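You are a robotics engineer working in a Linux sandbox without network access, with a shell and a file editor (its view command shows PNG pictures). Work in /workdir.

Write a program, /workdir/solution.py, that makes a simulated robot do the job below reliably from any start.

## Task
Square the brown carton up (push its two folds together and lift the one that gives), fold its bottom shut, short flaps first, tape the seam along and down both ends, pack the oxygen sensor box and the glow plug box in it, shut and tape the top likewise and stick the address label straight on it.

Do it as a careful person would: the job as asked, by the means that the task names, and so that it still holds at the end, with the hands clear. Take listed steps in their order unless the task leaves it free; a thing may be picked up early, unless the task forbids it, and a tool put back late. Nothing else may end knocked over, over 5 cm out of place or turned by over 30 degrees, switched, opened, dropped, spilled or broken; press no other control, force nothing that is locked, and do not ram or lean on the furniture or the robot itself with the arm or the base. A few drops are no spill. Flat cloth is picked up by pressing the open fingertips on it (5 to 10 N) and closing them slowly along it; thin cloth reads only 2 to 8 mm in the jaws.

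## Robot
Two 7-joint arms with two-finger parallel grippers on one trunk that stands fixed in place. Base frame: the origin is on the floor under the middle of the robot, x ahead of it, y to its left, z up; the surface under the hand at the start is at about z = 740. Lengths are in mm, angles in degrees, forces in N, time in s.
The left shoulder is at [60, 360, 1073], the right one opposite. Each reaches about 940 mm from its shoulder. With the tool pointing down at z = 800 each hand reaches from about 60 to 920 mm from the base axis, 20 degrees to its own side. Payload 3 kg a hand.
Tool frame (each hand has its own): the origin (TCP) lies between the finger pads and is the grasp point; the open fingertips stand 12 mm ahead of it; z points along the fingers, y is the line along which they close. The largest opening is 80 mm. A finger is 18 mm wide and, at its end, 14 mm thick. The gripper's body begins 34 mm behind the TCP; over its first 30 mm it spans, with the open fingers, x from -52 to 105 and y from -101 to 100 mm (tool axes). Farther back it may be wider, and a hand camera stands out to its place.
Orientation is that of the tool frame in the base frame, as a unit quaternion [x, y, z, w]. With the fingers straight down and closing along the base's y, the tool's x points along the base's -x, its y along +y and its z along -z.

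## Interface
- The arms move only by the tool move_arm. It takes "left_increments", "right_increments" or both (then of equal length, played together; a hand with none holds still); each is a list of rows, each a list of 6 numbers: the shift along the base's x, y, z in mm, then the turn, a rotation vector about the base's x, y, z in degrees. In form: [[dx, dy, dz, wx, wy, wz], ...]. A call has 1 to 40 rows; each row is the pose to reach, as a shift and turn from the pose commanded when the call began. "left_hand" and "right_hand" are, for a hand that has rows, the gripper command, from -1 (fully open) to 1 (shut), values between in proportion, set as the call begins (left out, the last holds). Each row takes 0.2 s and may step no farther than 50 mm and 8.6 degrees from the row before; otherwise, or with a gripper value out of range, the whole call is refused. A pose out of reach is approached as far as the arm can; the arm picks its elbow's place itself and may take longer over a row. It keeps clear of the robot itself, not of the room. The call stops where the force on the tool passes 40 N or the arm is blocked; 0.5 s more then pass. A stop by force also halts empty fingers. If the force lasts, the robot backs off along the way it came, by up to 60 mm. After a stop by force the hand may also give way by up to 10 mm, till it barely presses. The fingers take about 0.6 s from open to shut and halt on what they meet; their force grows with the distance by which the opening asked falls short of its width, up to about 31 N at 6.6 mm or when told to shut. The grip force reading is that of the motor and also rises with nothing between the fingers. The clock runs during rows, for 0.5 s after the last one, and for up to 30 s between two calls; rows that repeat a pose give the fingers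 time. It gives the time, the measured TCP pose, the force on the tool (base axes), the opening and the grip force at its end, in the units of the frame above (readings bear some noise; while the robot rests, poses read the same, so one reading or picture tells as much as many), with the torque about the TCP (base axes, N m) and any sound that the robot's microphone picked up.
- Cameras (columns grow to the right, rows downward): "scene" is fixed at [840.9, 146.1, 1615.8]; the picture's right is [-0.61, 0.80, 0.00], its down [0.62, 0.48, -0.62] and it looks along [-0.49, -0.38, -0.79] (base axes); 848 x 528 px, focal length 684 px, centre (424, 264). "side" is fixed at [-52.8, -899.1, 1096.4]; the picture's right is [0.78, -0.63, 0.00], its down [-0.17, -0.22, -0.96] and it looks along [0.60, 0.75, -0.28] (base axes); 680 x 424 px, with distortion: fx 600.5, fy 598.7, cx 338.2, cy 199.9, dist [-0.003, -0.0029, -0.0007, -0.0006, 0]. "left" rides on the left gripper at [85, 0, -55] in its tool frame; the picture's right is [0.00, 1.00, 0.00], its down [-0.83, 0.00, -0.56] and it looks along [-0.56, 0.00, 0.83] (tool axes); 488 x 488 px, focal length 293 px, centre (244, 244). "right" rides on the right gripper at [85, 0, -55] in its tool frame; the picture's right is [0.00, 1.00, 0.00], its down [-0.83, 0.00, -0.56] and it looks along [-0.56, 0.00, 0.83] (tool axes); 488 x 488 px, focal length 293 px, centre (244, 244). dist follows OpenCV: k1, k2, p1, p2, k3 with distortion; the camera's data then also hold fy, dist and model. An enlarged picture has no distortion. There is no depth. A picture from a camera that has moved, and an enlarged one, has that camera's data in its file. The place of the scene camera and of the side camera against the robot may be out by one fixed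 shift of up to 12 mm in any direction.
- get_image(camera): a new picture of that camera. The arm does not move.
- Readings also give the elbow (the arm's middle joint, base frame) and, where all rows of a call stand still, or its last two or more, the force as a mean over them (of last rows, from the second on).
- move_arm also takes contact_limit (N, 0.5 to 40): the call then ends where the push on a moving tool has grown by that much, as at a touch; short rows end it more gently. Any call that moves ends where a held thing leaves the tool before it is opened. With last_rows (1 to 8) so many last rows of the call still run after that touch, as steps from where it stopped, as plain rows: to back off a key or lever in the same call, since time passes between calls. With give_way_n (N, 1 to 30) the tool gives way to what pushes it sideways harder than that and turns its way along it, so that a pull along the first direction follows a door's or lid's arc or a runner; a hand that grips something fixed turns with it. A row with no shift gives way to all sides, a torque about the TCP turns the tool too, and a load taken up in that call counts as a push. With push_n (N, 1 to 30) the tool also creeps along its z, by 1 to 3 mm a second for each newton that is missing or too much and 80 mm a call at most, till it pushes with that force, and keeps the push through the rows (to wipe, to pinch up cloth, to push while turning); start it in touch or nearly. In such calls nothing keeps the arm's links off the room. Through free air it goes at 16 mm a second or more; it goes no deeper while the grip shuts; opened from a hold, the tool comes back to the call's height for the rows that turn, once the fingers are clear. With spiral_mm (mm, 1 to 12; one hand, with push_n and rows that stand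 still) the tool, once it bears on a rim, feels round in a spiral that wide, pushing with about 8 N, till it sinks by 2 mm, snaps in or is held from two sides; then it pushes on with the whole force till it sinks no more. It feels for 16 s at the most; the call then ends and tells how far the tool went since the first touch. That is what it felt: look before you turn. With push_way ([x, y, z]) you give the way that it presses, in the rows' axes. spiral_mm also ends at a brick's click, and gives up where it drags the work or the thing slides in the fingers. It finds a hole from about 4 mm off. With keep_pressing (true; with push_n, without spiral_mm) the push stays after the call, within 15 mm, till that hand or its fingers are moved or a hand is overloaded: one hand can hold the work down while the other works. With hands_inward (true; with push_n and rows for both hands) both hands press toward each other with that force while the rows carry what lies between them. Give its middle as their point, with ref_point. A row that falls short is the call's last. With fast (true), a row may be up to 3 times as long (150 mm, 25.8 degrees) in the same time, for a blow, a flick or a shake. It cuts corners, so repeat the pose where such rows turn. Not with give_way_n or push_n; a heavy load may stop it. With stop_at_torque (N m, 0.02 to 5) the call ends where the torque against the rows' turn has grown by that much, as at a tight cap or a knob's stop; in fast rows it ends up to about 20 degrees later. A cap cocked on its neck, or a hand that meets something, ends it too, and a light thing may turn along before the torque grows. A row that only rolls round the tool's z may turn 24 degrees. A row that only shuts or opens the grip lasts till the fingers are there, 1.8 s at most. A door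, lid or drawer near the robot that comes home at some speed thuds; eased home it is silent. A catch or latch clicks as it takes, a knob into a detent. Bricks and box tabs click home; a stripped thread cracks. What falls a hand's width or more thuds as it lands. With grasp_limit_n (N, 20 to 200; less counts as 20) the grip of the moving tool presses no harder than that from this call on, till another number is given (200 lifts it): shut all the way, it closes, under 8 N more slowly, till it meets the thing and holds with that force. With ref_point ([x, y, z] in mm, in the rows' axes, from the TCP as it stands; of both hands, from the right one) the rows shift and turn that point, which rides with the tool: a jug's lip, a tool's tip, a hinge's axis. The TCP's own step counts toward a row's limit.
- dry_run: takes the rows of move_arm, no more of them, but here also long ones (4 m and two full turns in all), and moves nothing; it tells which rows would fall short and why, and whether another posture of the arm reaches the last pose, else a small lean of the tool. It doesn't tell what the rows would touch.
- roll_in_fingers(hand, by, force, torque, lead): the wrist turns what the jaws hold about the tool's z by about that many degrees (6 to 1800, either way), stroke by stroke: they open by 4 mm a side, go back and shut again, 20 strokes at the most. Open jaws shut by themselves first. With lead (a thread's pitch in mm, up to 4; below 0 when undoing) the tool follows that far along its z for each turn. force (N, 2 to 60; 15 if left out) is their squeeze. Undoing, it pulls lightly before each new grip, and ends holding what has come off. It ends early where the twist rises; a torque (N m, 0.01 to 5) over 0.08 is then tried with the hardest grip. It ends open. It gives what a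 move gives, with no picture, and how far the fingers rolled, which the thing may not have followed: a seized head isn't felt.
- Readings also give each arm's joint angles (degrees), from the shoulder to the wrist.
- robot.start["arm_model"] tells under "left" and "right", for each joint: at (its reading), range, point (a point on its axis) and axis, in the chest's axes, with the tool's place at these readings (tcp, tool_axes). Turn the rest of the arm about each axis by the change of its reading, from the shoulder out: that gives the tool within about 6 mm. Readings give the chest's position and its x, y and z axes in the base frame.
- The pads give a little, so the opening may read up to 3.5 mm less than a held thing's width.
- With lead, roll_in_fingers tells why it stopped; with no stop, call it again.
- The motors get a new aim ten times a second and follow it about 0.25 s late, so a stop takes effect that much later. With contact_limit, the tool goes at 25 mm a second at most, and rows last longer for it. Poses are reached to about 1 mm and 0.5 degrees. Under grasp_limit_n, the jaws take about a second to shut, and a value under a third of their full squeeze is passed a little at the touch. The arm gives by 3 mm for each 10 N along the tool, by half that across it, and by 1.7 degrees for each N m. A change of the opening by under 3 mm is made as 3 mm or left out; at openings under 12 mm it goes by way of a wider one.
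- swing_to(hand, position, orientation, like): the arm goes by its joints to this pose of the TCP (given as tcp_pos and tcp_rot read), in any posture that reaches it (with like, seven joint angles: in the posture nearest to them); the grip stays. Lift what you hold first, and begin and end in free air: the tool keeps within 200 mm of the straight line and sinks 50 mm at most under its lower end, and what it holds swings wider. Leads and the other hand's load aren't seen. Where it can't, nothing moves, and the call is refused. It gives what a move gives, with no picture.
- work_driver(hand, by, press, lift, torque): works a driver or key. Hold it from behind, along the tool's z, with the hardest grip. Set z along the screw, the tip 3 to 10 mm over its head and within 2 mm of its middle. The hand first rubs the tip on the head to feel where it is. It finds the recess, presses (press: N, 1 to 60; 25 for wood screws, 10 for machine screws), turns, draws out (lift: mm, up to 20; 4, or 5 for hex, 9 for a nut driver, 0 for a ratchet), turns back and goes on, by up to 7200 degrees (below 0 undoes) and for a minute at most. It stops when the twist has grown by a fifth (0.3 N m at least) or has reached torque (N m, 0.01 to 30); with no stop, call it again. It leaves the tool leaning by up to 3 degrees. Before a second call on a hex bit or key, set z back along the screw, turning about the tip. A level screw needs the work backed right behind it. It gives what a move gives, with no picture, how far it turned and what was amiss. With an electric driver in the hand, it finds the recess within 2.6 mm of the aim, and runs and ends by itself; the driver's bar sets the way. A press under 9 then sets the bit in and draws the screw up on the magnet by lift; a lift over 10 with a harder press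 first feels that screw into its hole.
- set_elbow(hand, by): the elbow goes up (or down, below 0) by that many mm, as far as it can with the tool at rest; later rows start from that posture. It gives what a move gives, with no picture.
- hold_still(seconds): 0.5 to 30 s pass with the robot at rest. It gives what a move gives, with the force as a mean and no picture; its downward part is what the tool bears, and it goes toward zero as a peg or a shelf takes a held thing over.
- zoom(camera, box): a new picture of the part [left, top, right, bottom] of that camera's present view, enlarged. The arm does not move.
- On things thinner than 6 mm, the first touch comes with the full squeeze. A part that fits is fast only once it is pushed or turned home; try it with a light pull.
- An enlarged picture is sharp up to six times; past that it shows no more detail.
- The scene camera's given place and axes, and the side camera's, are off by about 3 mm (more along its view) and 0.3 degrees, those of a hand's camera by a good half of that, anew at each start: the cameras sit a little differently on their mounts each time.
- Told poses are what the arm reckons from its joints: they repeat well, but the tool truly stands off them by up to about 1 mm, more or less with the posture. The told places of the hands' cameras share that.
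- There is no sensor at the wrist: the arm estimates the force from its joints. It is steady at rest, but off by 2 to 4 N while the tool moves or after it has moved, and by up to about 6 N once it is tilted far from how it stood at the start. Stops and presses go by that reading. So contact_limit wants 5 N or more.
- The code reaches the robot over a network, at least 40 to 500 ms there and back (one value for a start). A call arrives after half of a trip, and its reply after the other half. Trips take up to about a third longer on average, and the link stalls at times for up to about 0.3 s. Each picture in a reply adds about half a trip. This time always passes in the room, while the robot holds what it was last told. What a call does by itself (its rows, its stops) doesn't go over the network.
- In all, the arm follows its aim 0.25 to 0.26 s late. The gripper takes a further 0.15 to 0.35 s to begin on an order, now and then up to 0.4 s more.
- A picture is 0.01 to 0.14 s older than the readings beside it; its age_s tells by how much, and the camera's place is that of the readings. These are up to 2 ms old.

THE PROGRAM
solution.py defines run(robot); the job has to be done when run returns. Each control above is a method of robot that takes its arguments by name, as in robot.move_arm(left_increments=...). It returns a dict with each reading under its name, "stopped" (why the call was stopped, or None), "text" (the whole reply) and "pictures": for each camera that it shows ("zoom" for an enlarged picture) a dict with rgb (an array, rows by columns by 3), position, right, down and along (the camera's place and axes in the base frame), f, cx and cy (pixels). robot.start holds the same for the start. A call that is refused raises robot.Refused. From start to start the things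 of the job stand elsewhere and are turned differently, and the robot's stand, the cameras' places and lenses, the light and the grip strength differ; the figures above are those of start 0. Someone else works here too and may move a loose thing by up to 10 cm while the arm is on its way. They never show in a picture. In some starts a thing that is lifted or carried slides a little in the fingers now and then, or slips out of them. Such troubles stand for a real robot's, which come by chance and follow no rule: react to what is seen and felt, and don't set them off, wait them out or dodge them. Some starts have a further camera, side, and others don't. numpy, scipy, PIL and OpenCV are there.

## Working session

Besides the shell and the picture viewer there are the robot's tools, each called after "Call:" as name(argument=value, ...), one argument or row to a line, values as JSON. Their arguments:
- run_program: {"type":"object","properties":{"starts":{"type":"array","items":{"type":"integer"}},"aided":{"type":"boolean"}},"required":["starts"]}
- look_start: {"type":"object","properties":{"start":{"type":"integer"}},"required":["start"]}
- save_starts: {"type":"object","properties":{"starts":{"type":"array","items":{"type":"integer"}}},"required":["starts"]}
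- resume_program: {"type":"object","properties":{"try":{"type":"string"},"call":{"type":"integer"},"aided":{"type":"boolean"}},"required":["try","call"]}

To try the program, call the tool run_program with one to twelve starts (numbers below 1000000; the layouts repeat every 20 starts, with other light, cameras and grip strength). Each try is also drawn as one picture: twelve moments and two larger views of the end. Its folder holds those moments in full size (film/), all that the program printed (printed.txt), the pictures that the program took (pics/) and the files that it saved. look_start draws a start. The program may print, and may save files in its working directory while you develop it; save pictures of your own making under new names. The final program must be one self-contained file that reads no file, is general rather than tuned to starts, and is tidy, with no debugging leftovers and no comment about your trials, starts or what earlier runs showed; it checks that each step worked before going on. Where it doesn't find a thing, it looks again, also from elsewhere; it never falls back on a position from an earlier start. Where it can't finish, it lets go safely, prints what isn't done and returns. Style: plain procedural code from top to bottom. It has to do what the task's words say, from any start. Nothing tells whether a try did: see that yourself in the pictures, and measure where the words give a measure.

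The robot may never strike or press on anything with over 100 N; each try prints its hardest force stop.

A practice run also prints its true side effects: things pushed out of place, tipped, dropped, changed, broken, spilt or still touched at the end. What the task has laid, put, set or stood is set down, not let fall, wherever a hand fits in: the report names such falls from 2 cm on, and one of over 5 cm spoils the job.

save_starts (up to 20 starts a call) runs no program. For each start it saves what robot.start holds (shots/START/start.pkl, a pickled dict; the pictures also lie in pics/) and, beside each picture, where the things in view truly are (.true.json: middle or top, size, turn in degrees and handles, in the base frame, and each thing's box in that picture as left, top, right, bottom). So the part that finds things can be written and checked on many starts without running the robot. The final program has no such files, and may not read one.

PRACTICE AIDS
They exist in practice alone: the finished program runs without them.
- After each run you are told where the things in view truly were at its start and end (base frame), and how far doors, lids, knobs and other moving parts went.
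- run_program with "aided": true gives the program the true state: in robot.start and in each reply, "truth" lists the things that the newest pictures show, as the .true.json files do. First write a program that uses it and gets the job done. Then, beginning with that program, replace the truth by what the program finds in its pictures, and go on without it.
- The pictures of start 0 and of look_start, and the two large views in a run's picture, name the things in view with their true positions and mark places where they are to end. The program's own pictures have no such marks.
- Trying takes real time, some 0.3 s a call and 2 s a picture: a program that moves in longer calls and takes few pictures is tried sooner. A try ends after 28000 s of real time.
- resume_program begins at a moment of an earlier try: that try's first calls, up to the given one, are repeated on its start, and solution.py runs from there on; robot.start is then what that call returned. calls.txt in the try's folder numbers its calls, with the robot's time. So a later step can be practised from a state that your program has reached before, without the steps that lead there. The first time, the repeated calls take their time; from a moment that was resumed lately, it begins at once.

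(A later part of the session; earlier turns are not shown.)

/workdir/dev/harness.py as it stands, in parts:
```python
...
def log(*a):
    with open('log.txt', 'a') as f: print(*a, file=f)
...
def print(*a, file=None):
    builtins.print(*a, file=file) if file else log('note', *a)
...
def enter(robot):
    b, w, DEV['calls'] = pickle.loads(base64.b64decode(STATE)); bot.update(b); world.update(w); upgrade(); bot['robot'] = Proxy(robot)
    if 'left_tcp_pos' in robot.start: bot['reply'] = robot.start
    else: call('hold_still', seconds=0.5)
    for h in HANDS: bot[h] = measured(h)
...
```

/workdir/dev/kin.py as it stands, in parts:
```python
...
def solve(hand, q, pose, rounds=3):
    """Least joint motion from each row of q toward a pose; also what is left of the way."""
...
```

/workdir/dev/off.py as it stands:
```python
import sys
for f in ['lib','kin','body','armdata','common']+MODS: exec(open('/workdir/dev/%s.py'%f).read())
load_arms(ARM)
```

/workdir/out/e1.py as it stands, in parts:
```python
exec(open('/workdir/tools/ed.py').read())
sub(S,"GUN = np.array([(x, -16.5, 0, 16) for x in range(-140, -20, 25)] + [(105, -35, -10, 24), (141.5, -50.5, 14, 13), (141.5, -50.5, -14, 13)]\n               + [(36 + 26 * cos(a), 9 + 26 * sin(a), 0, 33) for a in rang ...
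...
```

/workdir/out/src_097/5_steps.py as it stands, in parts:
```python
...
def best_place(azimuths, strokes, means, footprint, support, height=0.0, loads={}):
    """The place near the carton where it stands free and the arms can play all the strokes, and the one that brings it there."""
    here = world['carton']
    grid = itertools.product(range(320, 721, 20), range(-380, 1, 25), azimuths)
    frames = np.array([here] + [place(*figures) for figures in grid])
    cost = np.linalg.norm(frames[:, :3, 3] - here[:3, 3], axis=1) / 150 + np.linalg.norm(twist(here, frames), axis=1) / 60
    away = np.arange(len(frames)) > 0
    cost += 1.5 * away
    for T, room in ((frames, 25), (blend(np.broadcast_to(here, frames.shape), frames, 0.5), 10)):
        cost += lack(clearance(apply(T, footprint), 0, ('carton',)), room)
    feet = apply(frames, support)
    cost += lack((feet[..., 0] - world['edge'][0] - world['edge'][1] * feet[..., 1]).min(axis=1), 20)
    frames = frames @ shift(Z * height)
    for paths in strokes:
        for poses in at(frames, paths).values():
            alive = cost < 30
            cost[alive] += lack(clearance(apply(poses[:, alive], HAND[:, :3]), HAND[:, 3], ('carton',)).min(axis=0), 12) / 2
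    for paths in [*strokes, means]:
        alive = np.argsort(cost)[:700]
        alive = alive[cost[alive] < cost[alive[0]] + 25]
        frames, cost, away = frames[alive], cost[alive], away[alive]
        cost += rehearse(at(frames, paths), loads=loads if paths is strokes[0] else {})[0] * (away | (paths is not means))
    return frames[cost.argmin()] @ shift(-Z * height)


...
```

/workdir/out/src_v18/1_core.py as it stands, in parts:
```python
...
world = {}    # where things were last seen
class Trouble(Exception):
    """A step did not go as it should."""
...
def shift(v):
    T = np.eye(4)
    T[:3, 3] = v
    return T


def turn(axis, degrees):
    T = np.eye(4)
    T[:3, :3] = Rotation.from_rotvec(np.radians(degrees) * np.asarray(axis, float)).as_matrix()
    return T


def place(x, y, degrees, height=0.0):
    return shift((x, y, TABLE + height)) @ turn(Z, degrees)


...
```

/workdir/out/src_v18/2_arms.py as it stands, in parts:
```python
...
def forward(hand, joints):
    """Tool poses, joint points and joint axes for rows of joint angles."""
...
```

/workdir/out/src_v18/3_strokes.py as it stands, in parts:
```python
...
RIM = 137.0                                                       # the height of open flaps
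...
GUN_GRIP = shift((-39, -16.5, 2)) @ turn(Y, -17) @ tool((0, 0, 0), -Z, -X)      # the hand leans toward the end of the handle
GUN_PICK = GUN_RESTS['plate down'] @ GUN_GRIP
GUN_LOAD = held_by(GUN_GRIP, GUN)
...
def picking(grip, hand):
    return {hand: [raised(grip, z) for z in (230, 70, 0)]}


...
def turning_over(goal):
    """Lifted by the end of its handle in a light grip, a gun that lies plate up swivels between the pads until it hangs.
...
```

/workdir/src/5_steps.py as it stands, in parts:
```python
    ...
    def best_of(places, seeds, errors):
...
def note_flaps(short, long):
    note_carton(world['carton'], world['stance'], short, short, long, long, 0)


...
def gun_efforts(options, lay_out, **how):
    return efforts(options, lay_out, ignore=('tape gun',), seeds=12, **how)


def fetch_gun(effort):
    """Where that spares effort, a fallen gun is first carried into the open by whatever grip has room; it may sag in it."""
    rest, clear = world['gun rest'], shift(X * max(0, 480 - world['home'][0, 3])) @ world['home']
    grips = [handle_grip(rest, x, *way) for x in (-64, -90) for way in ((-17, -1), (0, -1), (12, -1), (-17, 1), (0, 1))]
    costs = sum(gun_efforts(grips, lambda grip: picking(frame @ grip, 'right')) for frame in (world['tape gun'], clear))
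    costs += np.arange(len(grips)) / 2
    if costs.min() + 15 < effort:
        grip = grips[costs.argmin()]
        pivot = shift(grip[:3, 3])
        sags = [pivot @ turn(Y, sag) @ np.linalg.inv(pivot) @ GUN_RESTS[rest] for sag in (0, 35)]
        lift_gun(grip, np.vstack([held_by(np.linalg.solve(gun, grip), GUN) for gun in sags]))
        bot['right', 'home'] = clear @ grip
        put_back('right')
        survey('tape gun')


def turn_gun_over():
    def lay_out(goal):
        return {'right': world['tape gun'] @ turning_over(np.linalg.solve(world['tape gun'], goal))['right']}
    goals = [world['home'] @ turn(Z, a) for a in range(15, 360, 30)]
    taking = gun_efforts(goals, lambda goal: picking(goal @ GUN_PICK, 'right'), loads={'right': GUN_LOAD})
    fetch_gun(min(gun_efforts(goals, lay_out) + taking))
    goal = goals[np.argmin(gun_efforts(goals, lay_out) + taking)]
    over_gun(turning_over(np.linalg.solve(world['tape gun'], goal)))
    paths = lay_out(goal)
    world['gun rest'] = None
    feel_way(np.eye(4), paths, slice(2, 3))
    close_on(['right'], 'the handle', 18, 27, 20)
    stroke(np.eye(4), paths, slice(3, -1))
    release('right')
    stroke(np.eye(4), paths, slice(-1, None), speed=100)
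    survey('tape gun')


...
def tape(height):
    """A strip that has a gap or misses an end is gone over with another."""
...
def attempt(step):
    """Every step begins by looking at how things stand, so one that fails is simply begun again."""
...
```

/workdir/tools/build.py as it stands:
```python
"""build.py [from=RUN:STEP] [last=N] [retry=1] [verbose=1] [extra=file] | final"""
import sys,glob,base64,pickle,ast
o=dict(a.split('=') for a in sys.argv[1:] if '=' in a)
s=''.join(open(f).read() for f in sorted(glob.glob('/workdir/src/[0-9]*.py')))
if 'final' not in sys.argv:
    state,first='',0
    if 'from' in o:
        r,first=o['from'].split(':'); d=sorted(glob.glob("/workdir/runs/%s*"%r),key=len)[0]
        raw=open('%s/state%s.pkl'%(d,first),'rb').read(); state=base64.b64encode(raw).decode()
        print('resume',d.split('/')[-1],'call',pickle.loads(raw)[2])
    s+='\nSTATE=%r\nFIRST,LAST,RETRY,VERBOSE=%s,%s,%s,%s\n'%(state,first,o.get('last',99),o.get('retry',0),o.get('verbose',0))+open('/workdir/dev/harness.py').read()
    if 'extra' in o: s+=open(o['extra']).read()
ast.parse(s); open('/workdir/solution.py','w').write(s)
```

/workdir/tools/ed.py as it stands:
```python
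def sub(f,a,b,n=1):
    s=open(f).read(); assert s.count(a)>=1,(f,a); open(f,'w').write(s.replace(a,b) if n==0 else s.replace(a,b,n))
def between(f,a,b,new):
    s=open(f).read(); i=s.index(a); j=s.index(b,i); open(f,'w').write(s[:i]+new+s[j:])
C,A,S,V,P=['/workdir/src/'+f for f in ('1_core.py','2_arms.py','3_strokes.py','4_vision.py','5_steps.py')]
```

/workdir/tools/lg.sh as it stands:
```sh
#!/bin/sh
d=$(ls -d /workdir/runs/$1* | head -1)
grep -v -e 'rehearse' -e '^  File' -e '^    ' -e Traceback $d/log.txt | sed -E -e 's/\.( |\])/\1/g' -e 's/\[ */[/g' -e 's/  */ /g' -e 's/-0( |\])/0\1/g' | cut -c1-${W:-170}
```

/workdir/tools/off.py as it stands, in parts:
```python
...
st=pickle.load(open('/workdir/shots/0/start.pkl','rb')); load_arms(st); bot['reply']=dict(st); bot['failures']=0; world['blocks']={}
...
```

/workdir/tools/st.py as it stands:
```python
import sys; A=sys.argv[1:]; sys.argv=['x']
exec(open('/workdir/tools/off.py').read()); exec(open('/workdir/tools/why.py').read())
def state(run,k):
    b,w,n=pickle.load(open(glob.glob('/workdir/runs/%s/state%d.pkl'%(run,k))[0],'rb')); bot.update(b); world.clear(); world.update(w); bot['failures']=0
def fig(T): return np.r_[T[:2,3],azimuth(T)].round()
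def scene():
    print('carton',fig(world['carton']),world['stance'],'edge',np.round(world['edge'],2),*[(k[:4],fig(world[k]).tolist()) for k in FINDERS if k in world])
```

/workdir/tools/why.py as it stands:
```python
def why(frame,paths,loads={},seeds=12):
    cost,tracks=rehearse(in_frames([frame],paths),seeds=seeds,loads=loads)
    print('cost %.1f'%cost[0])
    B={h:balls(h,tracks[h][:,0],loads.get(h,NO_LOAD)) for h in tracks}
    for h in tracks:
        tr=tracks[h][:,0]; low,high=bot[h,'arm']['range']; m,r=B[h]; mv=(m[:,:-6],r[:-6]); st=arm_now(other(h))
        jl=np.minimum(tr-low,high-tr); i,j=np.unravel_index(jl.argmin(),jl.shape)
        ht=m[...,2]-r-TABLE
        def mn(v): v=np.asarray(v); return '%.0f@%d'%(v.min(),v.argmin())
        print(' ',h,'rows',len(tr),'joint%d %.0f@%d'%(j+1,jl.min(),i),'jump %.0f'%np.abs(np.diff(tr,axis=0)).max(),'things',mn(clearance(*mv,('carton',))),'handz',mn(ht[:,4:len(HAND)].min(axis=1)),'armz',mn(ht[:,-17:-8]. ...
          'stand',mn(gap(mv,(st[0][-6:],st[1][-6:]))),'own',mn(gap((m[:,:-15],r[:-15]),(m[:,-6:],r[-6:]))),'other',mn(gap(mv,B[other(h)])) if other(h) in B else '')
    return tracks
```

View /tmp/g.png

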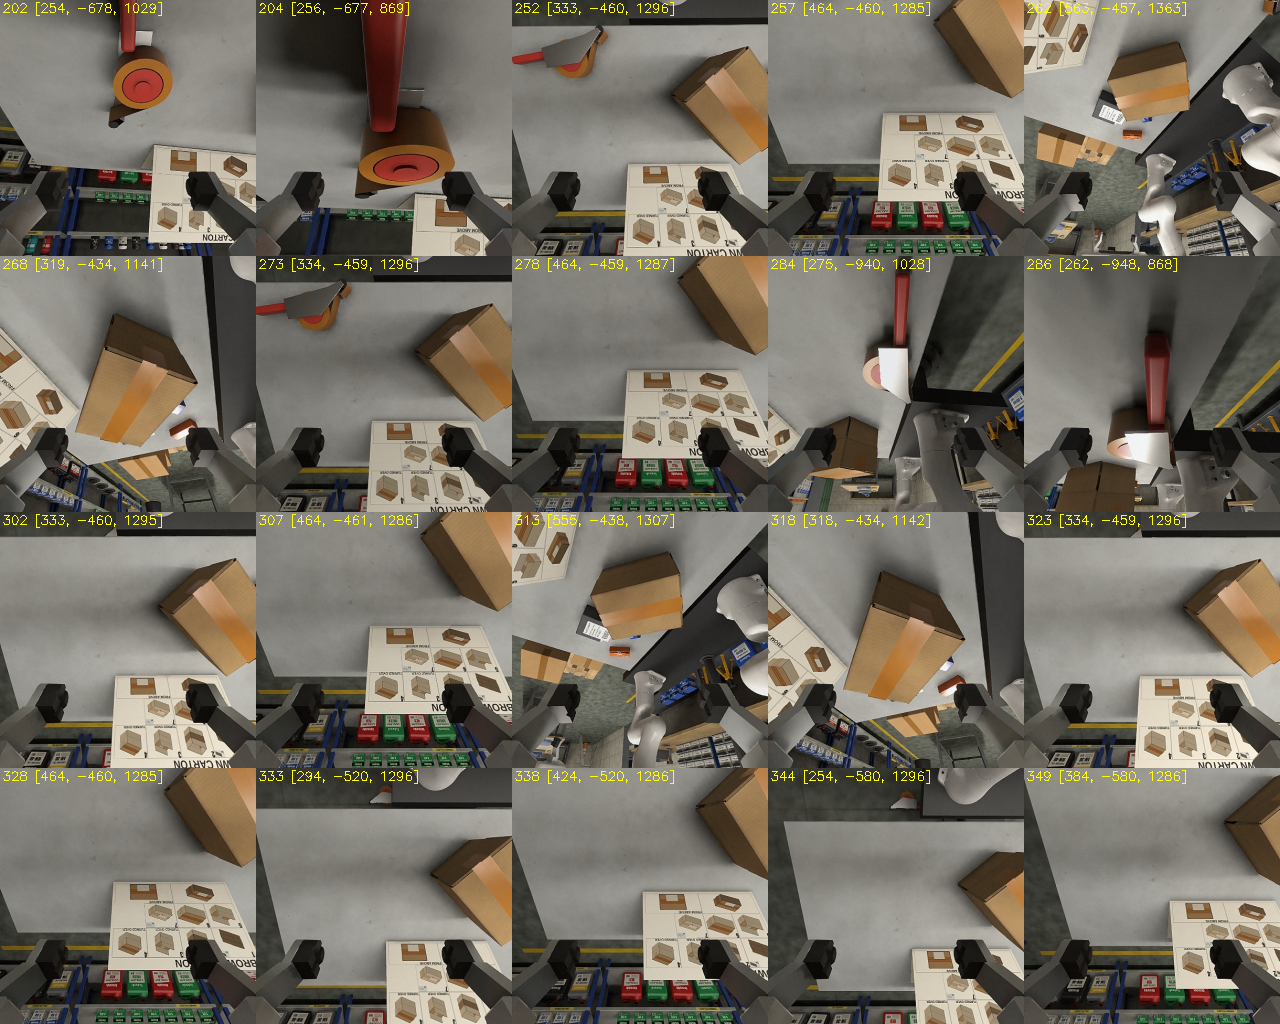

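View /tmp/t.png

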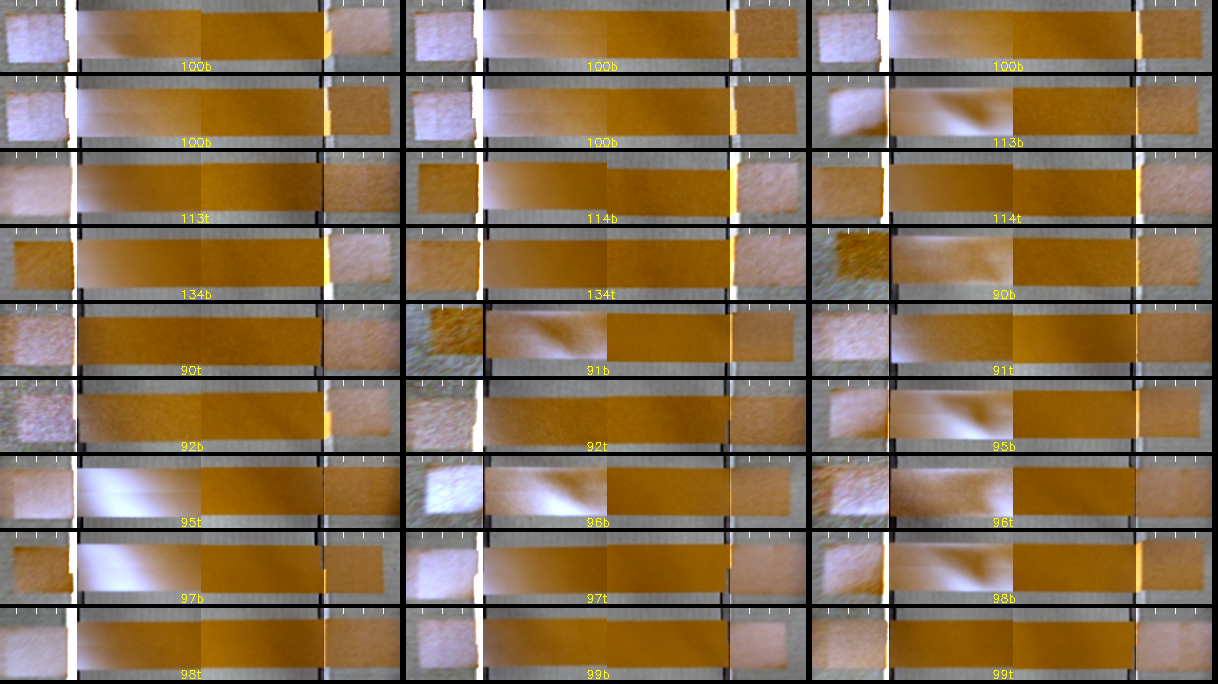

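```bash
cd /workdir && grep -n "hold_still" runs/129_start91/calls.txt | tr '\n' ';'; echo; grep -n "hold_still" runs/129_start90/calls.txt | tr '\n' ';'; cat > solution.py <<'E'
import numpy as np, cv2
def run(robot):
    def say(r):
        print(np.round(r['right_tcp_pos']), np.round(r['right_tcp_rot'],2), np.round(r['right_force']), r['right_opening'], r['right_gripper_force'], np.round(r['right_joint angles']))
    say(robot.start); print(robot.start['text'][:300])
    for cam in ('right','side','scene'):
        r=robot.get_image(camera=cam)
        print([(x['centre'],x['yaw'],x['tilt']) for x in r.get('truth') or [] if 'gun' in x['name']])
    say(robot.hold_still(seconds=1.5))
    for cam in ('right','side'):
        r=robot.get_image(camera=cam)
        print([(x['centre'],x['yaw'],x['tilt']) for x in r.get('truth') or [] if 'gun' in x['name']])
E
```

```text
43:43 127.8 s hold_still;77:77 247.6 s hold_still;156:156 490.2 s hold_still;191:191 607.4 s hold_still;398:398 1215.6 s hold_still;432:432 1330.2 s hold_still;562:562 1716.1 s hold_still;
48:48 138.5 s hold_still;123:123 363.0 s hold_still;157:157 468.6 s hold_still;363:363 1048.4 s hold_still;397:397 1153.6 s hold_still;507:507 1471.9 s hold_still;
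```

Call:
resume_program(
  try="129_start100",
  call=253,
  aided=true,
)

```text
start 100: the program ran to its end; ended at 670 s after 6 calls; force stops 0; side effects: none; picture: runs/130_start100/film.png
truly, at the start (base frame, mm): brown carton middle [370.0, -215.0, 742.0], turned -90.0 degrees; oxygen sensor box middle [353.0, -21.0, 760.0], turned 133.0 degrees; brown carton inside top [325.0, -215.0, 828.0], turned -90.0 degrees; glow plug box middle [326.0, 179.0, 757.0], turned -155.0 degrees; address label middle [485.0, 40.0, 815.0], turned -90.0 degrees; label feeder middle [511.0, 40.0, 777.0], turned -90.0 degrees; brown carton back top flap middle [464.0, -385.0, 752.0], turned to 0.0 degrees (shut 90.0, open 0.0); brown carton back wall middle [370.0, -385.0, 752.0], turned to 178.0 degrees (shut 90.0, open 0.0); brown carton right top flap middle [460.0, -420.0, 745.0], turned to -0.0 degrees (shut 90.0, open 0.0); brown carton front top flap middle [464.0, -215.0, 742.0], turned to 0.0 degrees (shut 90.0, open 0.0); brown carton left top flap middle [460.0, -180.0, 749.0], turned to 0.0 degrees (shut 90.0, open 0.0); brown carton right wall middle [370.0, -420.0, 745.0], turned to 2.0 degrees (shut 90.0, open 0.0); brown carton left wall middle [370.0, -180.0, 749.0], turned to 2.0 degrees (shut 90.0, open 0.0); brown carton back bottom flap middle [276.0, -385.0, 752.0], turned to 0.0 degrees (shut 90.0, open 0.0); leaflet middle [769.0, -300.0, 873.0], turned -90.0 degrees; brown carton right bottom flap middle [280.0, -420.0, 745.0], turned to -0.0 degrees (shut 90.0, open 0.0)
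truly, at the end (base frame, mm): brown carton middle [359.0, -144.0, 876.0], turned -136.0 degrees; oxygen sensor box middle [353.0, -21.0, 760.0], turned 133.0 degrees; brown carton inside top [420.0, -206.0, 921.0], turned -136.0 degrees; glow plug box middle [326.0, 179.0, 757.0], turned -155.0 degrees; address label middle [485.0, 40.0, 815.0], turned -90.0 degrees; red tape gun middle [346.0, -714.0, 767.0], turned 34.0 degrees; brown carton left bottom flap middle [475.0, -151.0, 919.0], turned to 96.1 degrees (shut 90.0, open 0.0); brown carton left wall middle [506.0, -121.0, 876.0], turned to 88.9 degrees (shut 90.0, open 0.0); brown carton right wall middle [332.0, -292.0, 876.0], turned to 88.9 degrees (shut 90.0, open 0.0); brown carton right bottom flap middle [363.0, -262.0, 918.0], turned to 96.5 degrees (shut 90.0, open 0.0); brown carton front bottom flap middle [389.0, -174.0, 927.0], turned to 90.5 degrees (shut 90.0, open 0.0); brown carton back bottom flap middle [448.0, -239.0, 927.0], turned to 90.5 degrees (shut 90.0, open 0.0); brown carton back wall middle [478.0, -270.0, 876.0], turned to 91.1 degrees (shut 90.0, open 0.0); brown carton right top flap middle [332.0, -292.0, 787.0], turned to 0.0 degrees (shut 90.0, open 0.0); label feeder middle [511.0, 40.0, 777.0], turned -90.0 degrees
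truly, parts that move: brown carton back top flap turns from 90 (shut) to 0 (open) degrees: 0 at the start, 0 to 1.7 on the way, 1.2 at the end; brown carton back wall turns from 90 (shut) to 0 (open) degrees: 178 at the start, 45 to 178 on the way, 91.1 at the end; brown carton right top flap turns from 90 (shut) to 0 (open) degrees: -0 at the start, -0 to -0 on the way, 0 at the end; brown carton front top flap turns from 90 (shut) to 0 (open) degrees: 0 at the start, -0.2 to 1 on the way, 0.3 at the end; brown carton left top flap turns from 90 (shut) to 0 (open) degrees: 0 at the start, 0 to 0 on the way, -0 at the end; brown carton right wall turns from 90 (shut) to 0 (open) degrees: 2 at the start, 2 to 135 on the way, 88.9 at the end; brown carton left wall turns from 90 (shut) to 0 (open) degrees: 2 at the start, 2 to 135 on the way, 88.9 at the end; brown carton back bottom flap turns from 90 (shut) to 0 (open) degrees: 0 at the start, -12.4 to 90.6 on the way, 90.5 at the end
[ 379. -611. 1070.] [ 0.29  0.95  0.03 -0.1 ] [ 1. -1.  0.] 0.0 19.9 [-49. -18.  10. 136.   2.  73.  -6.]
t: 667.3
left_tcp_pos: [539.5, 20.1, 1220.9]
left_tcp_rot: [0.002, 0.998, -0.001, -0.07]
left_force: [0.4, 0.1, 2.9]
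left_wrist_torque: [-0.23, -0.02, -0.21]
left_opening: 80.0
left_gripper_force: 0.0
left_joint angles: [20.4, 10.5, 15.2, 82.2, 2.0, 94.1, 35.2]
left_elbow: [180.1, 291.9, 1369.1]
rig
[([346.0, -714.0, 767.0], 34.0, 176)]
[([346.0, -714.0, 767.0], 34.0, 176)]
[([346.0, -714.0, 767.0], 34.0, 176)]
[ 379. -611. 1070.] [ 0.29  0.95  0.03 -0.1 ] [ 0. -1.  0.] 0.0 18.8 [-49. -18.  10. 136.   2.  73.  -6.]
[([346.0, -714.0, 767.0], 34.0, 176)]
[([346.0, -714.0, 767.0], 34.0, 176)]
```

```bash
cd /workdir && cp solution.py out/probe.py && cp final_v19.py solution.py && ls runs/130*/pics | tr '\n' ' '
```

```text
293_right.json 293_right.png 294_side.json 294_side.png 295_scene.json 295_scene.png 297_right.json 297_right.png 298_side.json 298_side.png 
```

```bash
cd /workdir && sed -n 28,60p runs/129_start91/calls.txt | awk '{printf "%s:%s:%s ", $1,$2,substr($4,1,2)}'; sed -n 60,112p src/3_strokes.py; cat > solution.py <<'E'
import numpy as np, cv2
def run(robot):
    r=robot.start
    for h in ('left','right'): print(h, np.round(r[h+'_tcp_pos']), np.round(r[h+'_force']))
    print(r['stopped'])
    for cam in ('right','left','scene'):
        r=robot.get_image(camera=cam)
    print([(x['name'][13:],x.get('centre'),x.get('yaw'),x.get('tilt'),x.get('now')) for x in r.get('truth') or [] if 'wall' in x['name'] or x['name']=='brown carton'])
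E
```

```text
28:95.3:sw 29:96.5:mo 30:98.5:mo 31:99.0:ge 32:99.9:ge 33:104.2:sw 34:106.9:sw 35:108.0:mo 36:108.4:ge 37:109.5:ge 38:111.9:mo 39:114.6:mo 40:116.9:mo 41:120.8:mo 42:125.4:mo 43:127.8:ho 44:129.9:mo 45:132.9:mo 46:136.9:mo 47:139.8:mo 48:141.9:sw 49:145.5:sw 50:146.6:mo 51:147.0:ge 52:148.0:ge 53:150.3:sw 54:151.9:sw 55:153.0:mo 56:153.4:ge 57:154.3:ge 58:174.2:sw 59:178.0:sw 60:179.1:mo 
def drift(angle):
    """How far the carton is pushed to the right as it opens, which keeps its left wall off the left hand."""
    return np.interp(angle, [15, 55, 90], [0, 30, 100])


def fold_poses(angle, squeeze):
    """Fingers at the two folds of a carton opened by an angle.

    The left wall rises against the back of the left hand; at last the right hand leans over till its back lies on the top."""
    fold = LENGTH / 2 - drift(angle)
    left = turn(Y, np.interp(angle, [60, 100], [0, 18])) @ tool((0, 0, TIP), -Z, X)
    left = raised(left, 2 - apply(left, np.array([[9, 0, TIP]]))[0, 2])
    back = apply(left, np.array([(-9, 0, TIP), (-52, 0, -46), (-52, 0, -81)]))
    wall = (np.maximum(back[:, 2] - BOARD, 0) * -cos(angle) + BOARD) / sin(angle)
    reach = max(BOARD * sin(angle) - back[0, 0], *(wall - back[:, 0])[1:])
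    lean = np.interp(angle, [25, 70, 100], [0, 30, 48])
    out, down = np.array([-cos(lean), 0, sin(lean)]), np.array([-sin(lean), 0, -cos(lean)])
    corner = np.array([fold - LENGTH - WIDTH * cos(angle), 0, BOARD + WIDTH * sin(angle)])
    skin = BOARD * max(sin(angle - lean), sin(lean)) - squeeze
    return shift(X * (fold + reach - squeeze)) @ left, tool(corner + down * (7.4 - TIP) + out * (skin + 9), down, out)


def squaring(angle=2, squeeze=10.0):
    """Down beside the folds, squeeze, and lift the right fold until the walls stand."""
    angles = [angle] + [a for a in (5, 8, 14, *range(20, 101, 10)) if a > angle + 2]
    rows = [[raised(T, z) for T in fold_poses(angle, -11)] for z in (200, 70, 0)]
    return paired(rows + [fold_poses(a, np.interp(a, [8, 20, 40], [squeeze, 3, 0.7])) for a in angles])


def overbending():
    """Board springs back, so the walls are pushed on well past square and eased back."""
    there = [fold_poses(a, 0.7)[1] for a in (100, 109, 118, 127, 135)]
    back = [shift(X * (drift(a) - drift(90))) @ fold_poses(a, -2.5)[1] for a in (130, 120, 110, 100, 90, 80)]
    return {'right': there + back + [shift(way) @ back[-1] for way in ((-30, 0, 50), (-50, 0, 150))]}


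def trimming(angle):
    """Fingertips on the top of the lying carton draw it over the wall below."""
    top, end = WIDTH + 2 * BOARD + TIP, WIDTH * cos(angle) - 40
    ways = (-40, 120), (-40, 25), (-40, -1.5), (end, -1.5), (end, 25), (-40, 120)
    return {'right': [tool((x, 0, top + up), -Z, -X) for x, up in ways]}


def tips_on_walls(axis, spot, camera, clear):
    """Flat fingertips on two opposite walls, or that far clear of them."""
    return [tool(spot + axis * side * (HALF @ axis + TIP + clear), -axis * side, camera) for side in (1, -1)]


def carried(start, end, lift, hull, count=6):
    """Frames from start to end that keep the lowest corner of the hull just over the table."""
    frames = [blend(start, end, part) for part in np.linspace(0, 1, count)]
    floor = apply(start, hull)[:, 2].min()
```

Call:
resume_program(
  try="129_start91",
  call=41,
  aided=true,
)

```text
start 91: the program ran to its end; ended at 123 s after 3 calls; force stops 0; side effects: order carton right is still touched; order carton left is still touched; picture: runs/131_start91/film.png
truly, at the start (base frame, mm): brown carton middle [528.0, -78.0, 742.0], turned -74.0 degrees; oxygen sensor box middle [412.0, 158.0, 760.0], turned -156.0 degrees; brown carton inside top [485.0, -90.0, 828.0], turned -74.0 degrees; glow plug box middle [393.0, 301.0, 757.0], turned -35.0 degrees; address label middle [589.0, 176.0, 815.0], turned -69.0 degrees; label feeder middle [613.0, 185.0, 777.0], turned -69.0 degrees; brown carton back wall middle [573.0, -242.0, 752.0], turned to 178.0 degrees (shut 90.0, open 0.0); brown carton right wall middle [583.0, -276.0, 745.0], turned to 2.0 degrees (shut 90.0, open 0.0); brown carton back top flap middle [664.0, -217.0, 752.0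], turned to 0.0 degrees (shut 90.0, open 0.0); brown carton back bottom flap middle [483.0, -267.0, 752.0], turned to 0.0 degrees (shut 90.0, open 0.0); brown carton right top flap middle [669.0, -252.0, 745.0], turned to -0.0 degrees (shut 90.0, open 0.0); brown carton right bottom flap middle [496.0, -300.0, 745.0], turned to -0.0 degrees (shut 90.0, open 0.0); red tape gun middle [564.0, -483.0, 769.0], turned 25.0 degrees; brown carton front top flap middle [618.0, -53.0, 742.0], turned to 0.0 degrees (shut 90.0, open 0.0); brown carton left wall middle [518.0, -45.0, 749.0], turned to 2.0 degrees (shut 90.0, open 0.0); brown carton front bottom flap middle [437.0, -104.0, 742.0], turned to 0.0 degrees (shut 90.0, open 0.0)
truly, at the end (base frame, mm): brown carton middle [468.0, -91.0, 744.0], turned -95.0 degrees; oxygen sensor box middle [412.0, 158.0, 760.0], turned -156.0 degrees; brown carton inside top [424.0, -85.0, 831.0], turned -95.0 degrees; glow plug box middle [393.0, 301.0, 757.0], turned -35.0 degrees; address label middle [589.0, 176.0, 815.0], turned -69.0 degrees; brown carton left wall middle [472.0, -45.0, 787.0], turned to 28.1 degrees (shut 90.0, open 0.0); brown carton right wall middle [449.0, -286.0, 788.0], turned to 28.1 degrees (shut 90.0, open 0.0); brown carton left bottom flap middle [383.0, -36.0, 787.0], turned to 0.0 degrees (shut 90.0, open 0.0); brown carton left top flap middle [562.0, -53.0, 787.0], turned to 0.0 degrees (shut 90.0, open 0.0); brown carton back wall middle [454.0, -239.0, 831.0], turned to 151.9 degrees (shut 90.0, open 0.0); brown carton right bottom flap middle [360.0, -277.0, 788.0], turned to -0.0 degrees (shut 90.0, open 0.0); brown carton right top flap middle [539.0, -294.0, 788.0], turned to -0.0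 degrees (shut 90.0, open 0.0); brown carton front bottom flap middle [374.0, -82.0, 744.0], turned to 0.1 degrees (shut 90.0, open 0.0); brown carton back bottom flap middle [360.0, -230.0, 831.0], turned to 0.0 degrees (shut 90.0, open 0.0); brown carton back top flap middle [547.0, -248.0, 831.0], turned to 0.0 degrees (shut 90.0, open 0.0); brown carton front top flap middle [561.0, -100.0, 744.0], turned to 0.0 degrees (shut 90.0, open 0.0)
truly, parts that move: brown carton back wall turns from 90 (shut) to 0 (open) degrees: 178 at the start, 151.9 to 178 on the way, 151.9 at the end; brown carton right wall turns from 90 (shut) to 0 (open) degrees: 2 at the start, 2 to 28.1 on the way, 28.1 at the end; brown carton back top flap turns from 90 (shut) to 0 (open) degrees: 0 at the start, 0 to 0 on the way, 0 at the end; brown carton back bottom flap turns from 90 (shut) to 0 (open) degrees: 0 at the start, 0 to 0 on the way, 0 at the end; brown carton right top flap turns from 90 (shut) to 0 (open) degrees: -0 at the start, -0 to -0 on the way, -0 at the end; brown carton right bottom flap turns from 90 (shut) to 0 (open) degrees: -0 at the start, -0 to -0 on the way, -0 at the end; brown carton front top flap turns from 90 (shut) to 0 (open) degrees: 0 at the start, 0 to 0 on the way, 0 at the end; brown carton left wall turns from 90 (shut) to 0 (open) degrees: 2 at the start, 2 to 28.1 on the way, 28.1 at the end
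left [479.  39. 754.] [-2.  8.  2.]
right [ 440. -369.  835.] [-1. -4. -0.]
None
[('', [468.0, -91.0, 744.0], -95.0, 1, None), ('left wall', [472.0, -45.0, 787.0], None, None, 28.0), ('right wall', [449.0, -286.0, 788.0], None, None, 28.0), ('back wall', [454.0, -239.0, 831.0], None, None, 152.0)]
```

```bash
cd /workdir && cp solution.py out/probe2.py && cp final_v19.py solution.py && ls runs/131*/pics | tr '\n' ' '; ls runs/129_start91/pics | grep png | sed -n 10,24p | tr '\n' ' '; ls runs/129_start91/film
```

```text
056_right.json 056_right.png 057_left.json 057_left.png 058_scene.json 058_scene.png 019_right.png 024_left.png 025_right.png 041_left.png 042_right.png 047_left.png 048_right.png 067_left.png 068_right.png 072_left.png 074_right.png 079_left.png 080_right.png 085_left.png 086_right.png 00_0s.png
01_76s.png
02_112s.png
03_146s.png
04_248s.png
05_369s.png
06_541s.png
07_758s.png
08_1074s.png
09_1266s.png
10_1479s.png
11_1725s.png
```

```bash
cd /workdir && cp out/probe2.py solution.py
```

```text
(no output)
```

Call:
resume_program(
  try="129_start91",
  call=42,
  aided=true,
)

```text
start 91: the program ran to its end; ended at 127 s after 3 calls; force stops 1, the hardest at 40 N; side effects: order carton right is still touched; order carton back is still touched; order carton left is still touched; picture: runs/132_start91/film.png
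truly, at the start (base frame, mm): brown carton middle [528.0, -78.0, 742.0], turned -74.0 degrees; oxygen sensor box middle [412.0, 158.0, 760.0], turned -156.0 degrees; brown carton inside top [485.0, -90.0, 828.0], turned -74.0 degrees; glow plug box middle [393.0, 301.0, 757.0], turned -35.0 degrees; address label middle [589.0, 176.0, 815.0], turned -69.0 degrees; label feeder middle [613.0, 185.0, 777.0], turned -69.0 degrees; brown carton back wall middle [573.0, -242.0, 752.0], turned to 178.0 degrees (shut 90.0, open 0.0); brown carton right wall middle [583.0, -276.0, 745.0], turned to 2.0 degrees (shut 90.0, open 0.0); brown carton back top flap middle [664.0, -217.0, 752.0], turned to 0.0 degrees (shut 90.0, open 0.0); brown carton back bottom flap middle [483.0, -267.0, 752.0], turned to 0.0 degrees (shut 90.0, open 0.0); brown carton right top flap middle [669.0, -252.0, 745.0], turned to -0.0 degrees (shut 90.0, open 0.0); brown carton right bottom flap middle [496.0, -300.0, 745.0], turned to -0.0 degrees (shut 90.0, open 0.0); red tape gun middle [564.0, -483.0, 769.0], turned 25.0 degrees; brown carton front top flap middle [618.0, -53.0, 742.0], turned to 0.0 degrees (shut 90.0, open 0.0); brown carton left wall middle [518.0, -45.0, 749.0], turned to 2.0 degrees (shut 90.0, open 0.0); brown carton front bottom flap middle [437.0, -104.0, 742.0], turned to 0.0 degrees (shut 90.0, open 0.0)
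truly, at the end (base frame, mm): brown carton middle [461.0, -165.0, 742.0], turned -95.0 degrees; oxygen sensor box middle [412.0, 158.0, 760.0], turned -156.0 degrees; brown carton inside top [416.0, -161.0, 828.0], turned -95.0 degrees; glow plug box middle [393.0, 301.0, 757.0], turned -35.0 degrees; address label middle [589.0, 176.0, 815.0], turned -69.0 degrees; brown carton left wall middle [471.0, -56.0, 828.0], turned to 82.0 degrees (shut 90.0, open 0.0); brown carton right wall middle [448.0, -298.0, 828.0], turned to 82.0 degrees (shut 90.0, open 0.0); brown carton left bottom flap middle [381.0, -47.0, 828.0], turned to 0.0 degrees (shut 90.0, open 0.0); brown carton left top flap middle [560.0, -64.0, 828.0], turned to 0.0 degrees (shut 90.0, open 0.0); brown carton back wall middle [459.0, -189.0, 914.0], turned to 98.0 degrees (shut 90.0, open 0.0); brown carton right bottom flap middle [359.0, -290.0, 827.0], turned to -0.0 degrees (shut 90.0, open 0.0); brown carton right top flap middle [538.0, -307.0, 827.0], turned to -0.0 degrees (shut 90.0, open 0.0); brown carton back bottom flap middle [365.0, -180.0, 914.0], turned to 0.0 degrees (shut 90.0, open 0.0); brown carton back top flap middle [552.0, -197.0, 914.0], turned to 0.0 degrees (shut 90.0, open 0.0); brown carton front bottom flap middle [367.0, -157.0, 742.0], turned to 0.1 degrees (shut 90.0, open 0.0); brown carton front top flap middle [554.0, -174.0, 742.0], turned to 0.0 degrees (shut 90.0, open 0.0)
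truly, parts that move: brown carton back wall turns from 90 (shut) to 0 (open) degrees: 178 at the start, 98 to 178 on the way, 98 at the end; brown carton right wall turns from 90 (shut) to 0 (open) degrees: 2 at the start, 2 to 82 on the way, 82 at the end; brown carton back top flap turns from 90 (shut) to 0 (open) degrees: 0 at the start, 0 to 0 on the way, 0 at the end; brown carton back bottom flap turns from 90 (shut) to 0 (open) degrees: 0 at the start, 0 to 0 on the way, 0 at the end; brown carton right top flap turns from 90 (shut) to 0 (open) degrees: -0 at the start, -0 to -0 on the way, -0 at the end; brown carton right bottom flap turns from 90 (shut) to 0 (open) degrees: -0 at the start, -0 to -0 on the way, -0 at the end; brown carton front top flap turns from 90 (shut) to 0 (open) degrees: 0 at the start, 0 to 0 on the way, 0 at the end; brown carton left wall turns from 90 (shut) to 0 (open) degrees: 2 at the start, 2 to 82 on the way, 82 at the end
left [475. -11. 758.] [-1.  2.  1.]
right [ 446. -312.  925.] [ 0. -4.  4.]
stopped in row 18 (right hand): the force on the tool passed its limit at 40 N (the readings are from after the stop); the commanded pose is now the measured one
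[('', [461.0, -165.0, 742.0], -95.0, 0, None), ('left wall', [471.0, -56.0, 828.0], None, None, 82.0), ('right wall', [448.0, -298.0, 828.0], None, None, 82.0), ('back wall', [459.0, -189.0, 914.0], None, None, 98.0)]
```

```bash
cd /workdir && cp final_v19.py solution.py && python3 - <<'E'
import glob,cv2,numpy as np
P=sorted(glob.glob('runs/132*/pics/*.png'))+['runs/129_start91/film/02_112s.png','runs/129_start91/film/03_146s.png','runs/129_start91/pics/068_right.png']
T=[cv2.resize(cv2.imread(p),(430,330),interpolation=cv2.INTER_AREA) for p in P]
cv2.imwrite('/tmp/g.png',np.vstack([np.hstack(T[i:i+3]) for i in (0,3)]))
E
```

```text
(no output)
```

View /tmp/g.png

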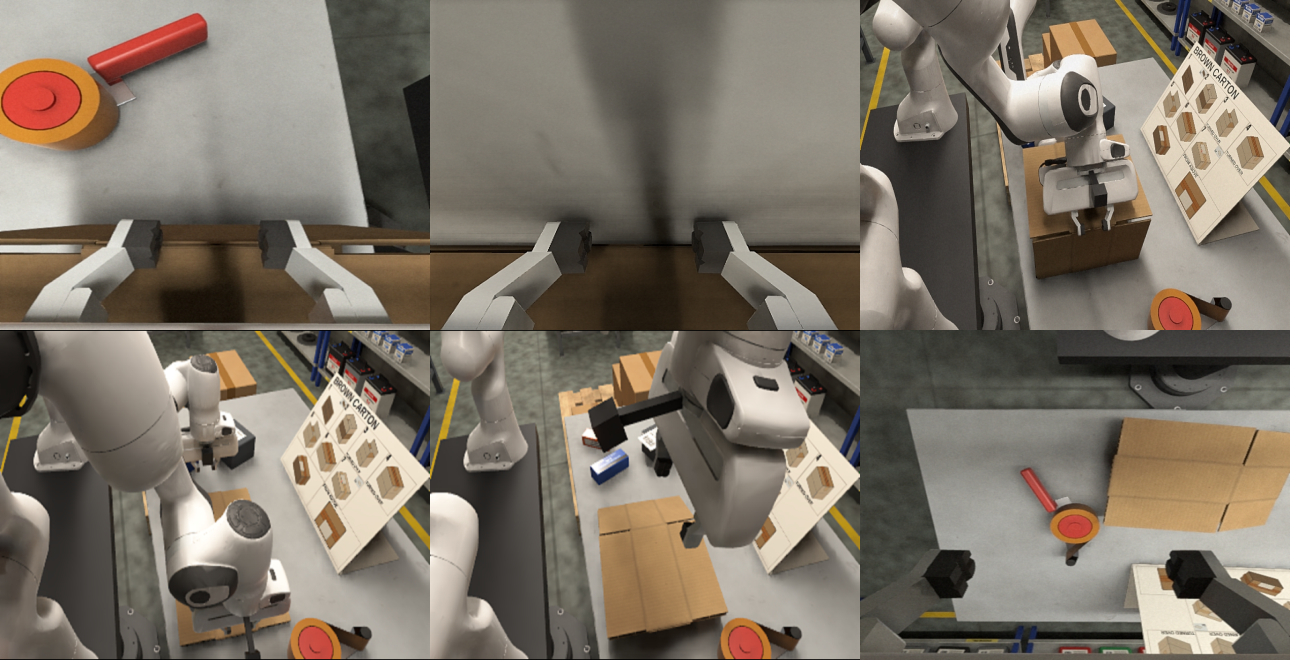

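```bash
cd /workdir && cat > out/edge.py <<'E'
exec(open('/workdir/tools/st.py').read())
import re
com=np.linalg.inv(GUN_GRIP)@np.array([20,0,0,1.])
for r in '116_start40 116_start45 116_start51 116_start52 116_start55 116_start56 116_start57 116_start59 113_start30 128_start34'.split():
    state(r,6); L=open('/workdir/runs/%s/log.txt'%r).read().split('\n'); prev=None; out=[]
    for l in L:
        m=re.search(r'\((\[[-\d, ]+\]),',l)
        if l.startswith('STEP 15'): break
        if m:
            q=np.array(eval(m.group(1)),float)
            if ' swing ' in l and prev is not None and np.abs(q-prev).max()>5:
                T=forward('right',np.linspace(prev,q,7))[0]; c=T@com
                out.append(' '.join('%d'%v for v in c[:,0]-world['edge'][0]))
            prev=q
    home=world['tape gun']; row=[]
    for x in (0,max(0,world['edge'][0]+300-home[0,3])):
        world['tape gun']=home@turn(Z,80); world['blocks'].pop('tape gun',None)
        lay=lambda goal:{'right': world['tape gun'] @ turning_over(np.linalg.solve(world['tape gun'], goal))['right']}
        goals=[shift(X*x)@home@turn(Z,a) for a in range(15,360,30)]
        c=gun_efforts(goals,lay)+gun_efforts(goals, lambda goal: picking(goal @ GUN_PICK, 'right'), loads={'right': GUN_LOAD})
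        row.append('+%d: %.0f@%d'%(x,c.min(),15+30*c.argmin()))
    print(r,'edge %d'%world['edge'][0],' | '.join(out[:2]),'flip',row,flush=True)
E
time python3 out/edge.py
```

```text
116_start40 edge 180 227 317 401 460 483 464 410 | 115 147 183 223 266 311 356 flip ['+0: 1@135', '+93: 1@135']
116_start45 edge 180 224 311 392 449 467 441 381 | 103 138 177 219 265 312 358 flip ['+0: 1@135', '+94: 1@135']
116_start51 edge 280 307 360 396 409 395 357 302 | 17 52 90 131 173 216 258 flip ['+0: 0@165', '+15: 0@165']
116_start52 edge 184 309 387 452 492 499 471 414 | 110 142 178 218 262 307 352 flip ['+0: 1@135', '+10: 1@135']
116_start55 edge 228 338 345 348 346 339 328 313 | 313 357 388 402 400 383 356 flip ['+0: 0@165', '+0: 0@165']
116_start56 edge 184 220 262 288 306 320 336 354 | 354 396 423 433 426 404 372 flip ['+0: 1@165', '+97: 1@165']
116_start57 edge 380 251 294 334 372 405 433 454 | 454 466 469 462 446 422 393 flip ['+0: 0@285', '+62: 0@285']
116_start59 edge 228 268 358 427 466 467 429 361 | 57 91 129 171 216 263 311 flip ['+0: 1@135', '+49: 1@255']
113_start30 edge 328 224 307 368 398 393 353 288 | -23 9 46 86 127 170 212 flip ['+0: 0@135', '+94: 0@255']
128_start34 edge 480 282 308 331 350 365 375 380 | 380 380 374 363 346 324 298 flip ['+0: 33@255', '+33: 33@255']
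real	0m12.915s
user	0m10.523s
sys	0m0.210s
```

```bash
cd /workdir && python3 - <<'E'
exec(open('tools/ed.py').read())
sub(P,'''def fetch_gun(effort):
''','''def open_spot():
    """The gun's place, or a spot beyond it that lies well clear of the robot and the table's edge."""
    x, y = world['home'][:2, 3]
    return shift(X * max(0, world['edge'][0] + world['edge'][1] * y + 300 - x)) @ world['home']


def fetch_gun(effort):
''')
sub(P,"rest, clear = world['gun rest'], shift(X * max(0, 480 - world['home'][0, 3])) @ world['home']","rest, clear = world['gun rest'], open_spot()")
sub(P,"goals = [world['home'] @ turn(Z, a) for a in range(15, 360, 30)]","goals = [open_spot() @ turn(Z, a) for a in range(15, 360, 30)]")
E
awk 'length>130 {print FILENAME": "FNR": "$0}' src/*.py; python3 tools/build.py last=7 retry=1
```

```text
src/5_steps.py: 45:     rough = best_of([place(*figures) for figures in itertools.product(range(320, 721, 20), range(-380, 1, 25), azimuths)], 4, (0,))
```

Call:
run_program(
  starts=[100],
  aided=true,
)

```text
start 100: the program ran to its end; ended at 593 s after 224 calls; force stops 0; side effects: none; picture: runs/133_start100/film.png
truly, at the start (base frame, mm): brown carton middle [370.0, -215.0, 742.0], turned -90.0 degrees; oxygen sensor box middle [353.0, -21.0, 760.0], turned 133.0 degrees; brown carton inside top [325.0, -215.0, 828.0], turned -90.0 degrees; glow plug box middle [326.0, 179.0, 757.0], turned -155.0 degrees; address label middle [485.0, 40.0, 815.0], turned -90.0 degrees; label feeder middle [511.0, 40.0, 777.0], turned -90.0 degrees; brown carton back top flap middle [464.0, -385.0, 752.0], turned to 0.0 degrees (shut 90.0, open 0.0); brown carton back wall middle [370.0, -385.0, 752.0], turned to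 178.0 degrees (shut 90.0, open 0.0); brown carton right top flap middle [460.0, -420.0, 745.0], turned to -0.0 degrees (shut 90.0, open 0.0); brown carton front top flap middle [464.0, -215.0, 742.0], turned to 0.0 degrees (shut 90.0, open 0.0); brown carton left top flap middle [460.0, -180.0, 749.0], turned to 0.0 degrees (shut 90.0, open 0.0); brown carton right wall middle [370.0, -420.0, 745.0], turned to 2.0 degrees (shut 90.0, open 0.0); brown carton left wall middle [370.0, -180.0, 749.0], turned to 2.0 degrees (shut 90.0, open 0.0); brown carton back bottom flap middle [276.0, -385.0, 752.0], turned to 0.0 degrees (shut 90.0, open 0.0); leaflet middle [769.0, -300.0, 873.0], turned -90.0 degrees; brown carton right bottom flap middle [280.0, -420.0, 745.0], turned to -0.0 degrees (shut 90.0, open 0.0)
truly, at the end (base frame, mm): brown carton middle [360.0, -144.0, 876.0], turned -136.0 degrees; oxygen sensor box middle [353.0, -21.0, 760.0], turned 133.0 degrees; brown carton inside top [421.0, -207.0, 921.0], turned -136.0 degrees; glow plug box middle [326.0, 179.0, 757.0], turned -155.0 degrees; address label middle [485.0, 40.0, 815.0], turned -90.0 degrees; brown carton right bottom flap middle [364.0, -263.0, 919.0], turned to 95.6 degrees (shut 90.0, open 0.0); brown carton left bottom flap middle [476.0, -152.0, 918.0], turned to 96.3 degrees (shut 90.0, open 0.0); brown carton front bottom flap middle [390.0, -175.0, 927.0], turned to 90.6 degrees (shut 90.0, open 0.0); brown carton back bottom flap middle [450.0, -240.0, 927.0], turned to 90.5 degrees (shut 90.0, open 0.0); brown carton left wall middle [508.0, -123.0, 876.0], turned to 89.2 degrees (shut 90.0, open 0.0); brown carton right wall middle [332.0, -292.0, 876.0], turned to 89.2 degrees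 (shut 90.0, open 0.0); brown carton back wall middle [480.0, -271.0, 876.0], turned to 90.8 degrees (shut 90.0, open 0.0); brown carton left top flap middle [508.0, -123.0, 787.0], turned to -0.0 degrees (shut 90.0, open 0.0); label feeder middle [511.0, 40.0, 777.0], turned -90.0 degrees; brown carton right top flap middle [332.0, -292.0, 787.0], turned to -0.0 degrees (shut 90.0, open 0.0); brown carton front top flap middle [361.0, -145.0, 783.0], turned to 0.8 degrees (shut 90.0, open 0.0)
truly, parts that move: brown carton back top flap turns from 90 (shut) to 0 (open) degrees: 0 at the start, 0 to 1.6 on the way, 1.2 at the end; brown carton back wall turns from 90 (shut) to 0 (open) degrees: 178 at the start, 45 to 178 on the way, 90.8 at the end; brown carton right top flap turns from 90 (shut) to 0 (open) degrees: -0 at the start, -0 to -0 on the way, -0 at the end; brown carton front top flap turns from 90 (shut) to 0 (open) degrees: 0 at the start, 0 to 1.1 on the way, 0.8 at the end; brown carton left top flap turns from 90 (shut) to 0 (open) degrees: 0 at the start, 0 to 0 on the way, -0 at the end; brown carton right wall turns from 90 (shut) to 0 (open) degrees: 2 at the start, 2 to 135 on the way, 89.2 at the end; brown carton left wall turns from 90 (shut) to 0 (open) degrees: 2 at the start, 2 to 135 on the way, 89.2 at the end; brown carton back bottom flap turns from 90 (shut) to 0 (open) degrees: 0 at the start, -11.9 to 90.6 on the way, 90.5 at the end
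DONE to 6 call 223 MB 364 cpu 231
```

```bash
cd /workdir && cp final_v19.py solution.py; W=150 tools/lg.sh 133 | grep "^note\|^ gun\|DONE\|FAILED" | grep -v "note model" | cut -c1-150 | tail -30
```

```text
 gun plate down [384.9 -637.1 10.4] None None
 gun plate down [384.7 -637.4 10.4] [384.0, -636.0, 769.0] 10.0
 gun plate down [386.4 -635.7 11.2] [384.0, -636.0, 769.0] 10.0
 gun plate down [384.5 -636.1 10.6] [384.0, -636.0, 769.0] 10.0
note direct room 3
 gun plate down [387.6 -635.2 11.8] [385.0, -635.0, 769.0] 11.0
note taped True
DONE to 6 call 223 MB 364 cpu 231
```

```bash
cd /workdir && python3 - <<'E'
exec(open('tools/ed.py').read())
sub(P,'''    rough = best_of([place(*figures) for figures in itertools.product(range(320, 721, 20), range(-380, 1, 25), azimuths)], 4, (0,))
''','''    grid = itertools.product(range(320, 721, 20), range(-380, 1, 25), azimuths)
    rough = best_of([place(*figures) for figures in grid], 4, (0,))
''')
E
cat > out/x_flip.py <<'E'

def run(robot):
    enter(robot); world['strips']={RIM:1}; world['home']=world['tape gun']; world['gun rest']=None
    note_flaps(90,90); first=[1]
    def step():
        if first: first.pop(); raise Trouble('slip')
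        tape(RIM)
    try: attempt(step); say('DONE')
    except Exception as e: say('FAILED',repr(e)); log(traceback.format_exc())
E
python3 tools/build.py from=133_start100:6 last=7 retry=1 extra=out/x_flip.py
```

```text
resume 133_start100 call 160
```

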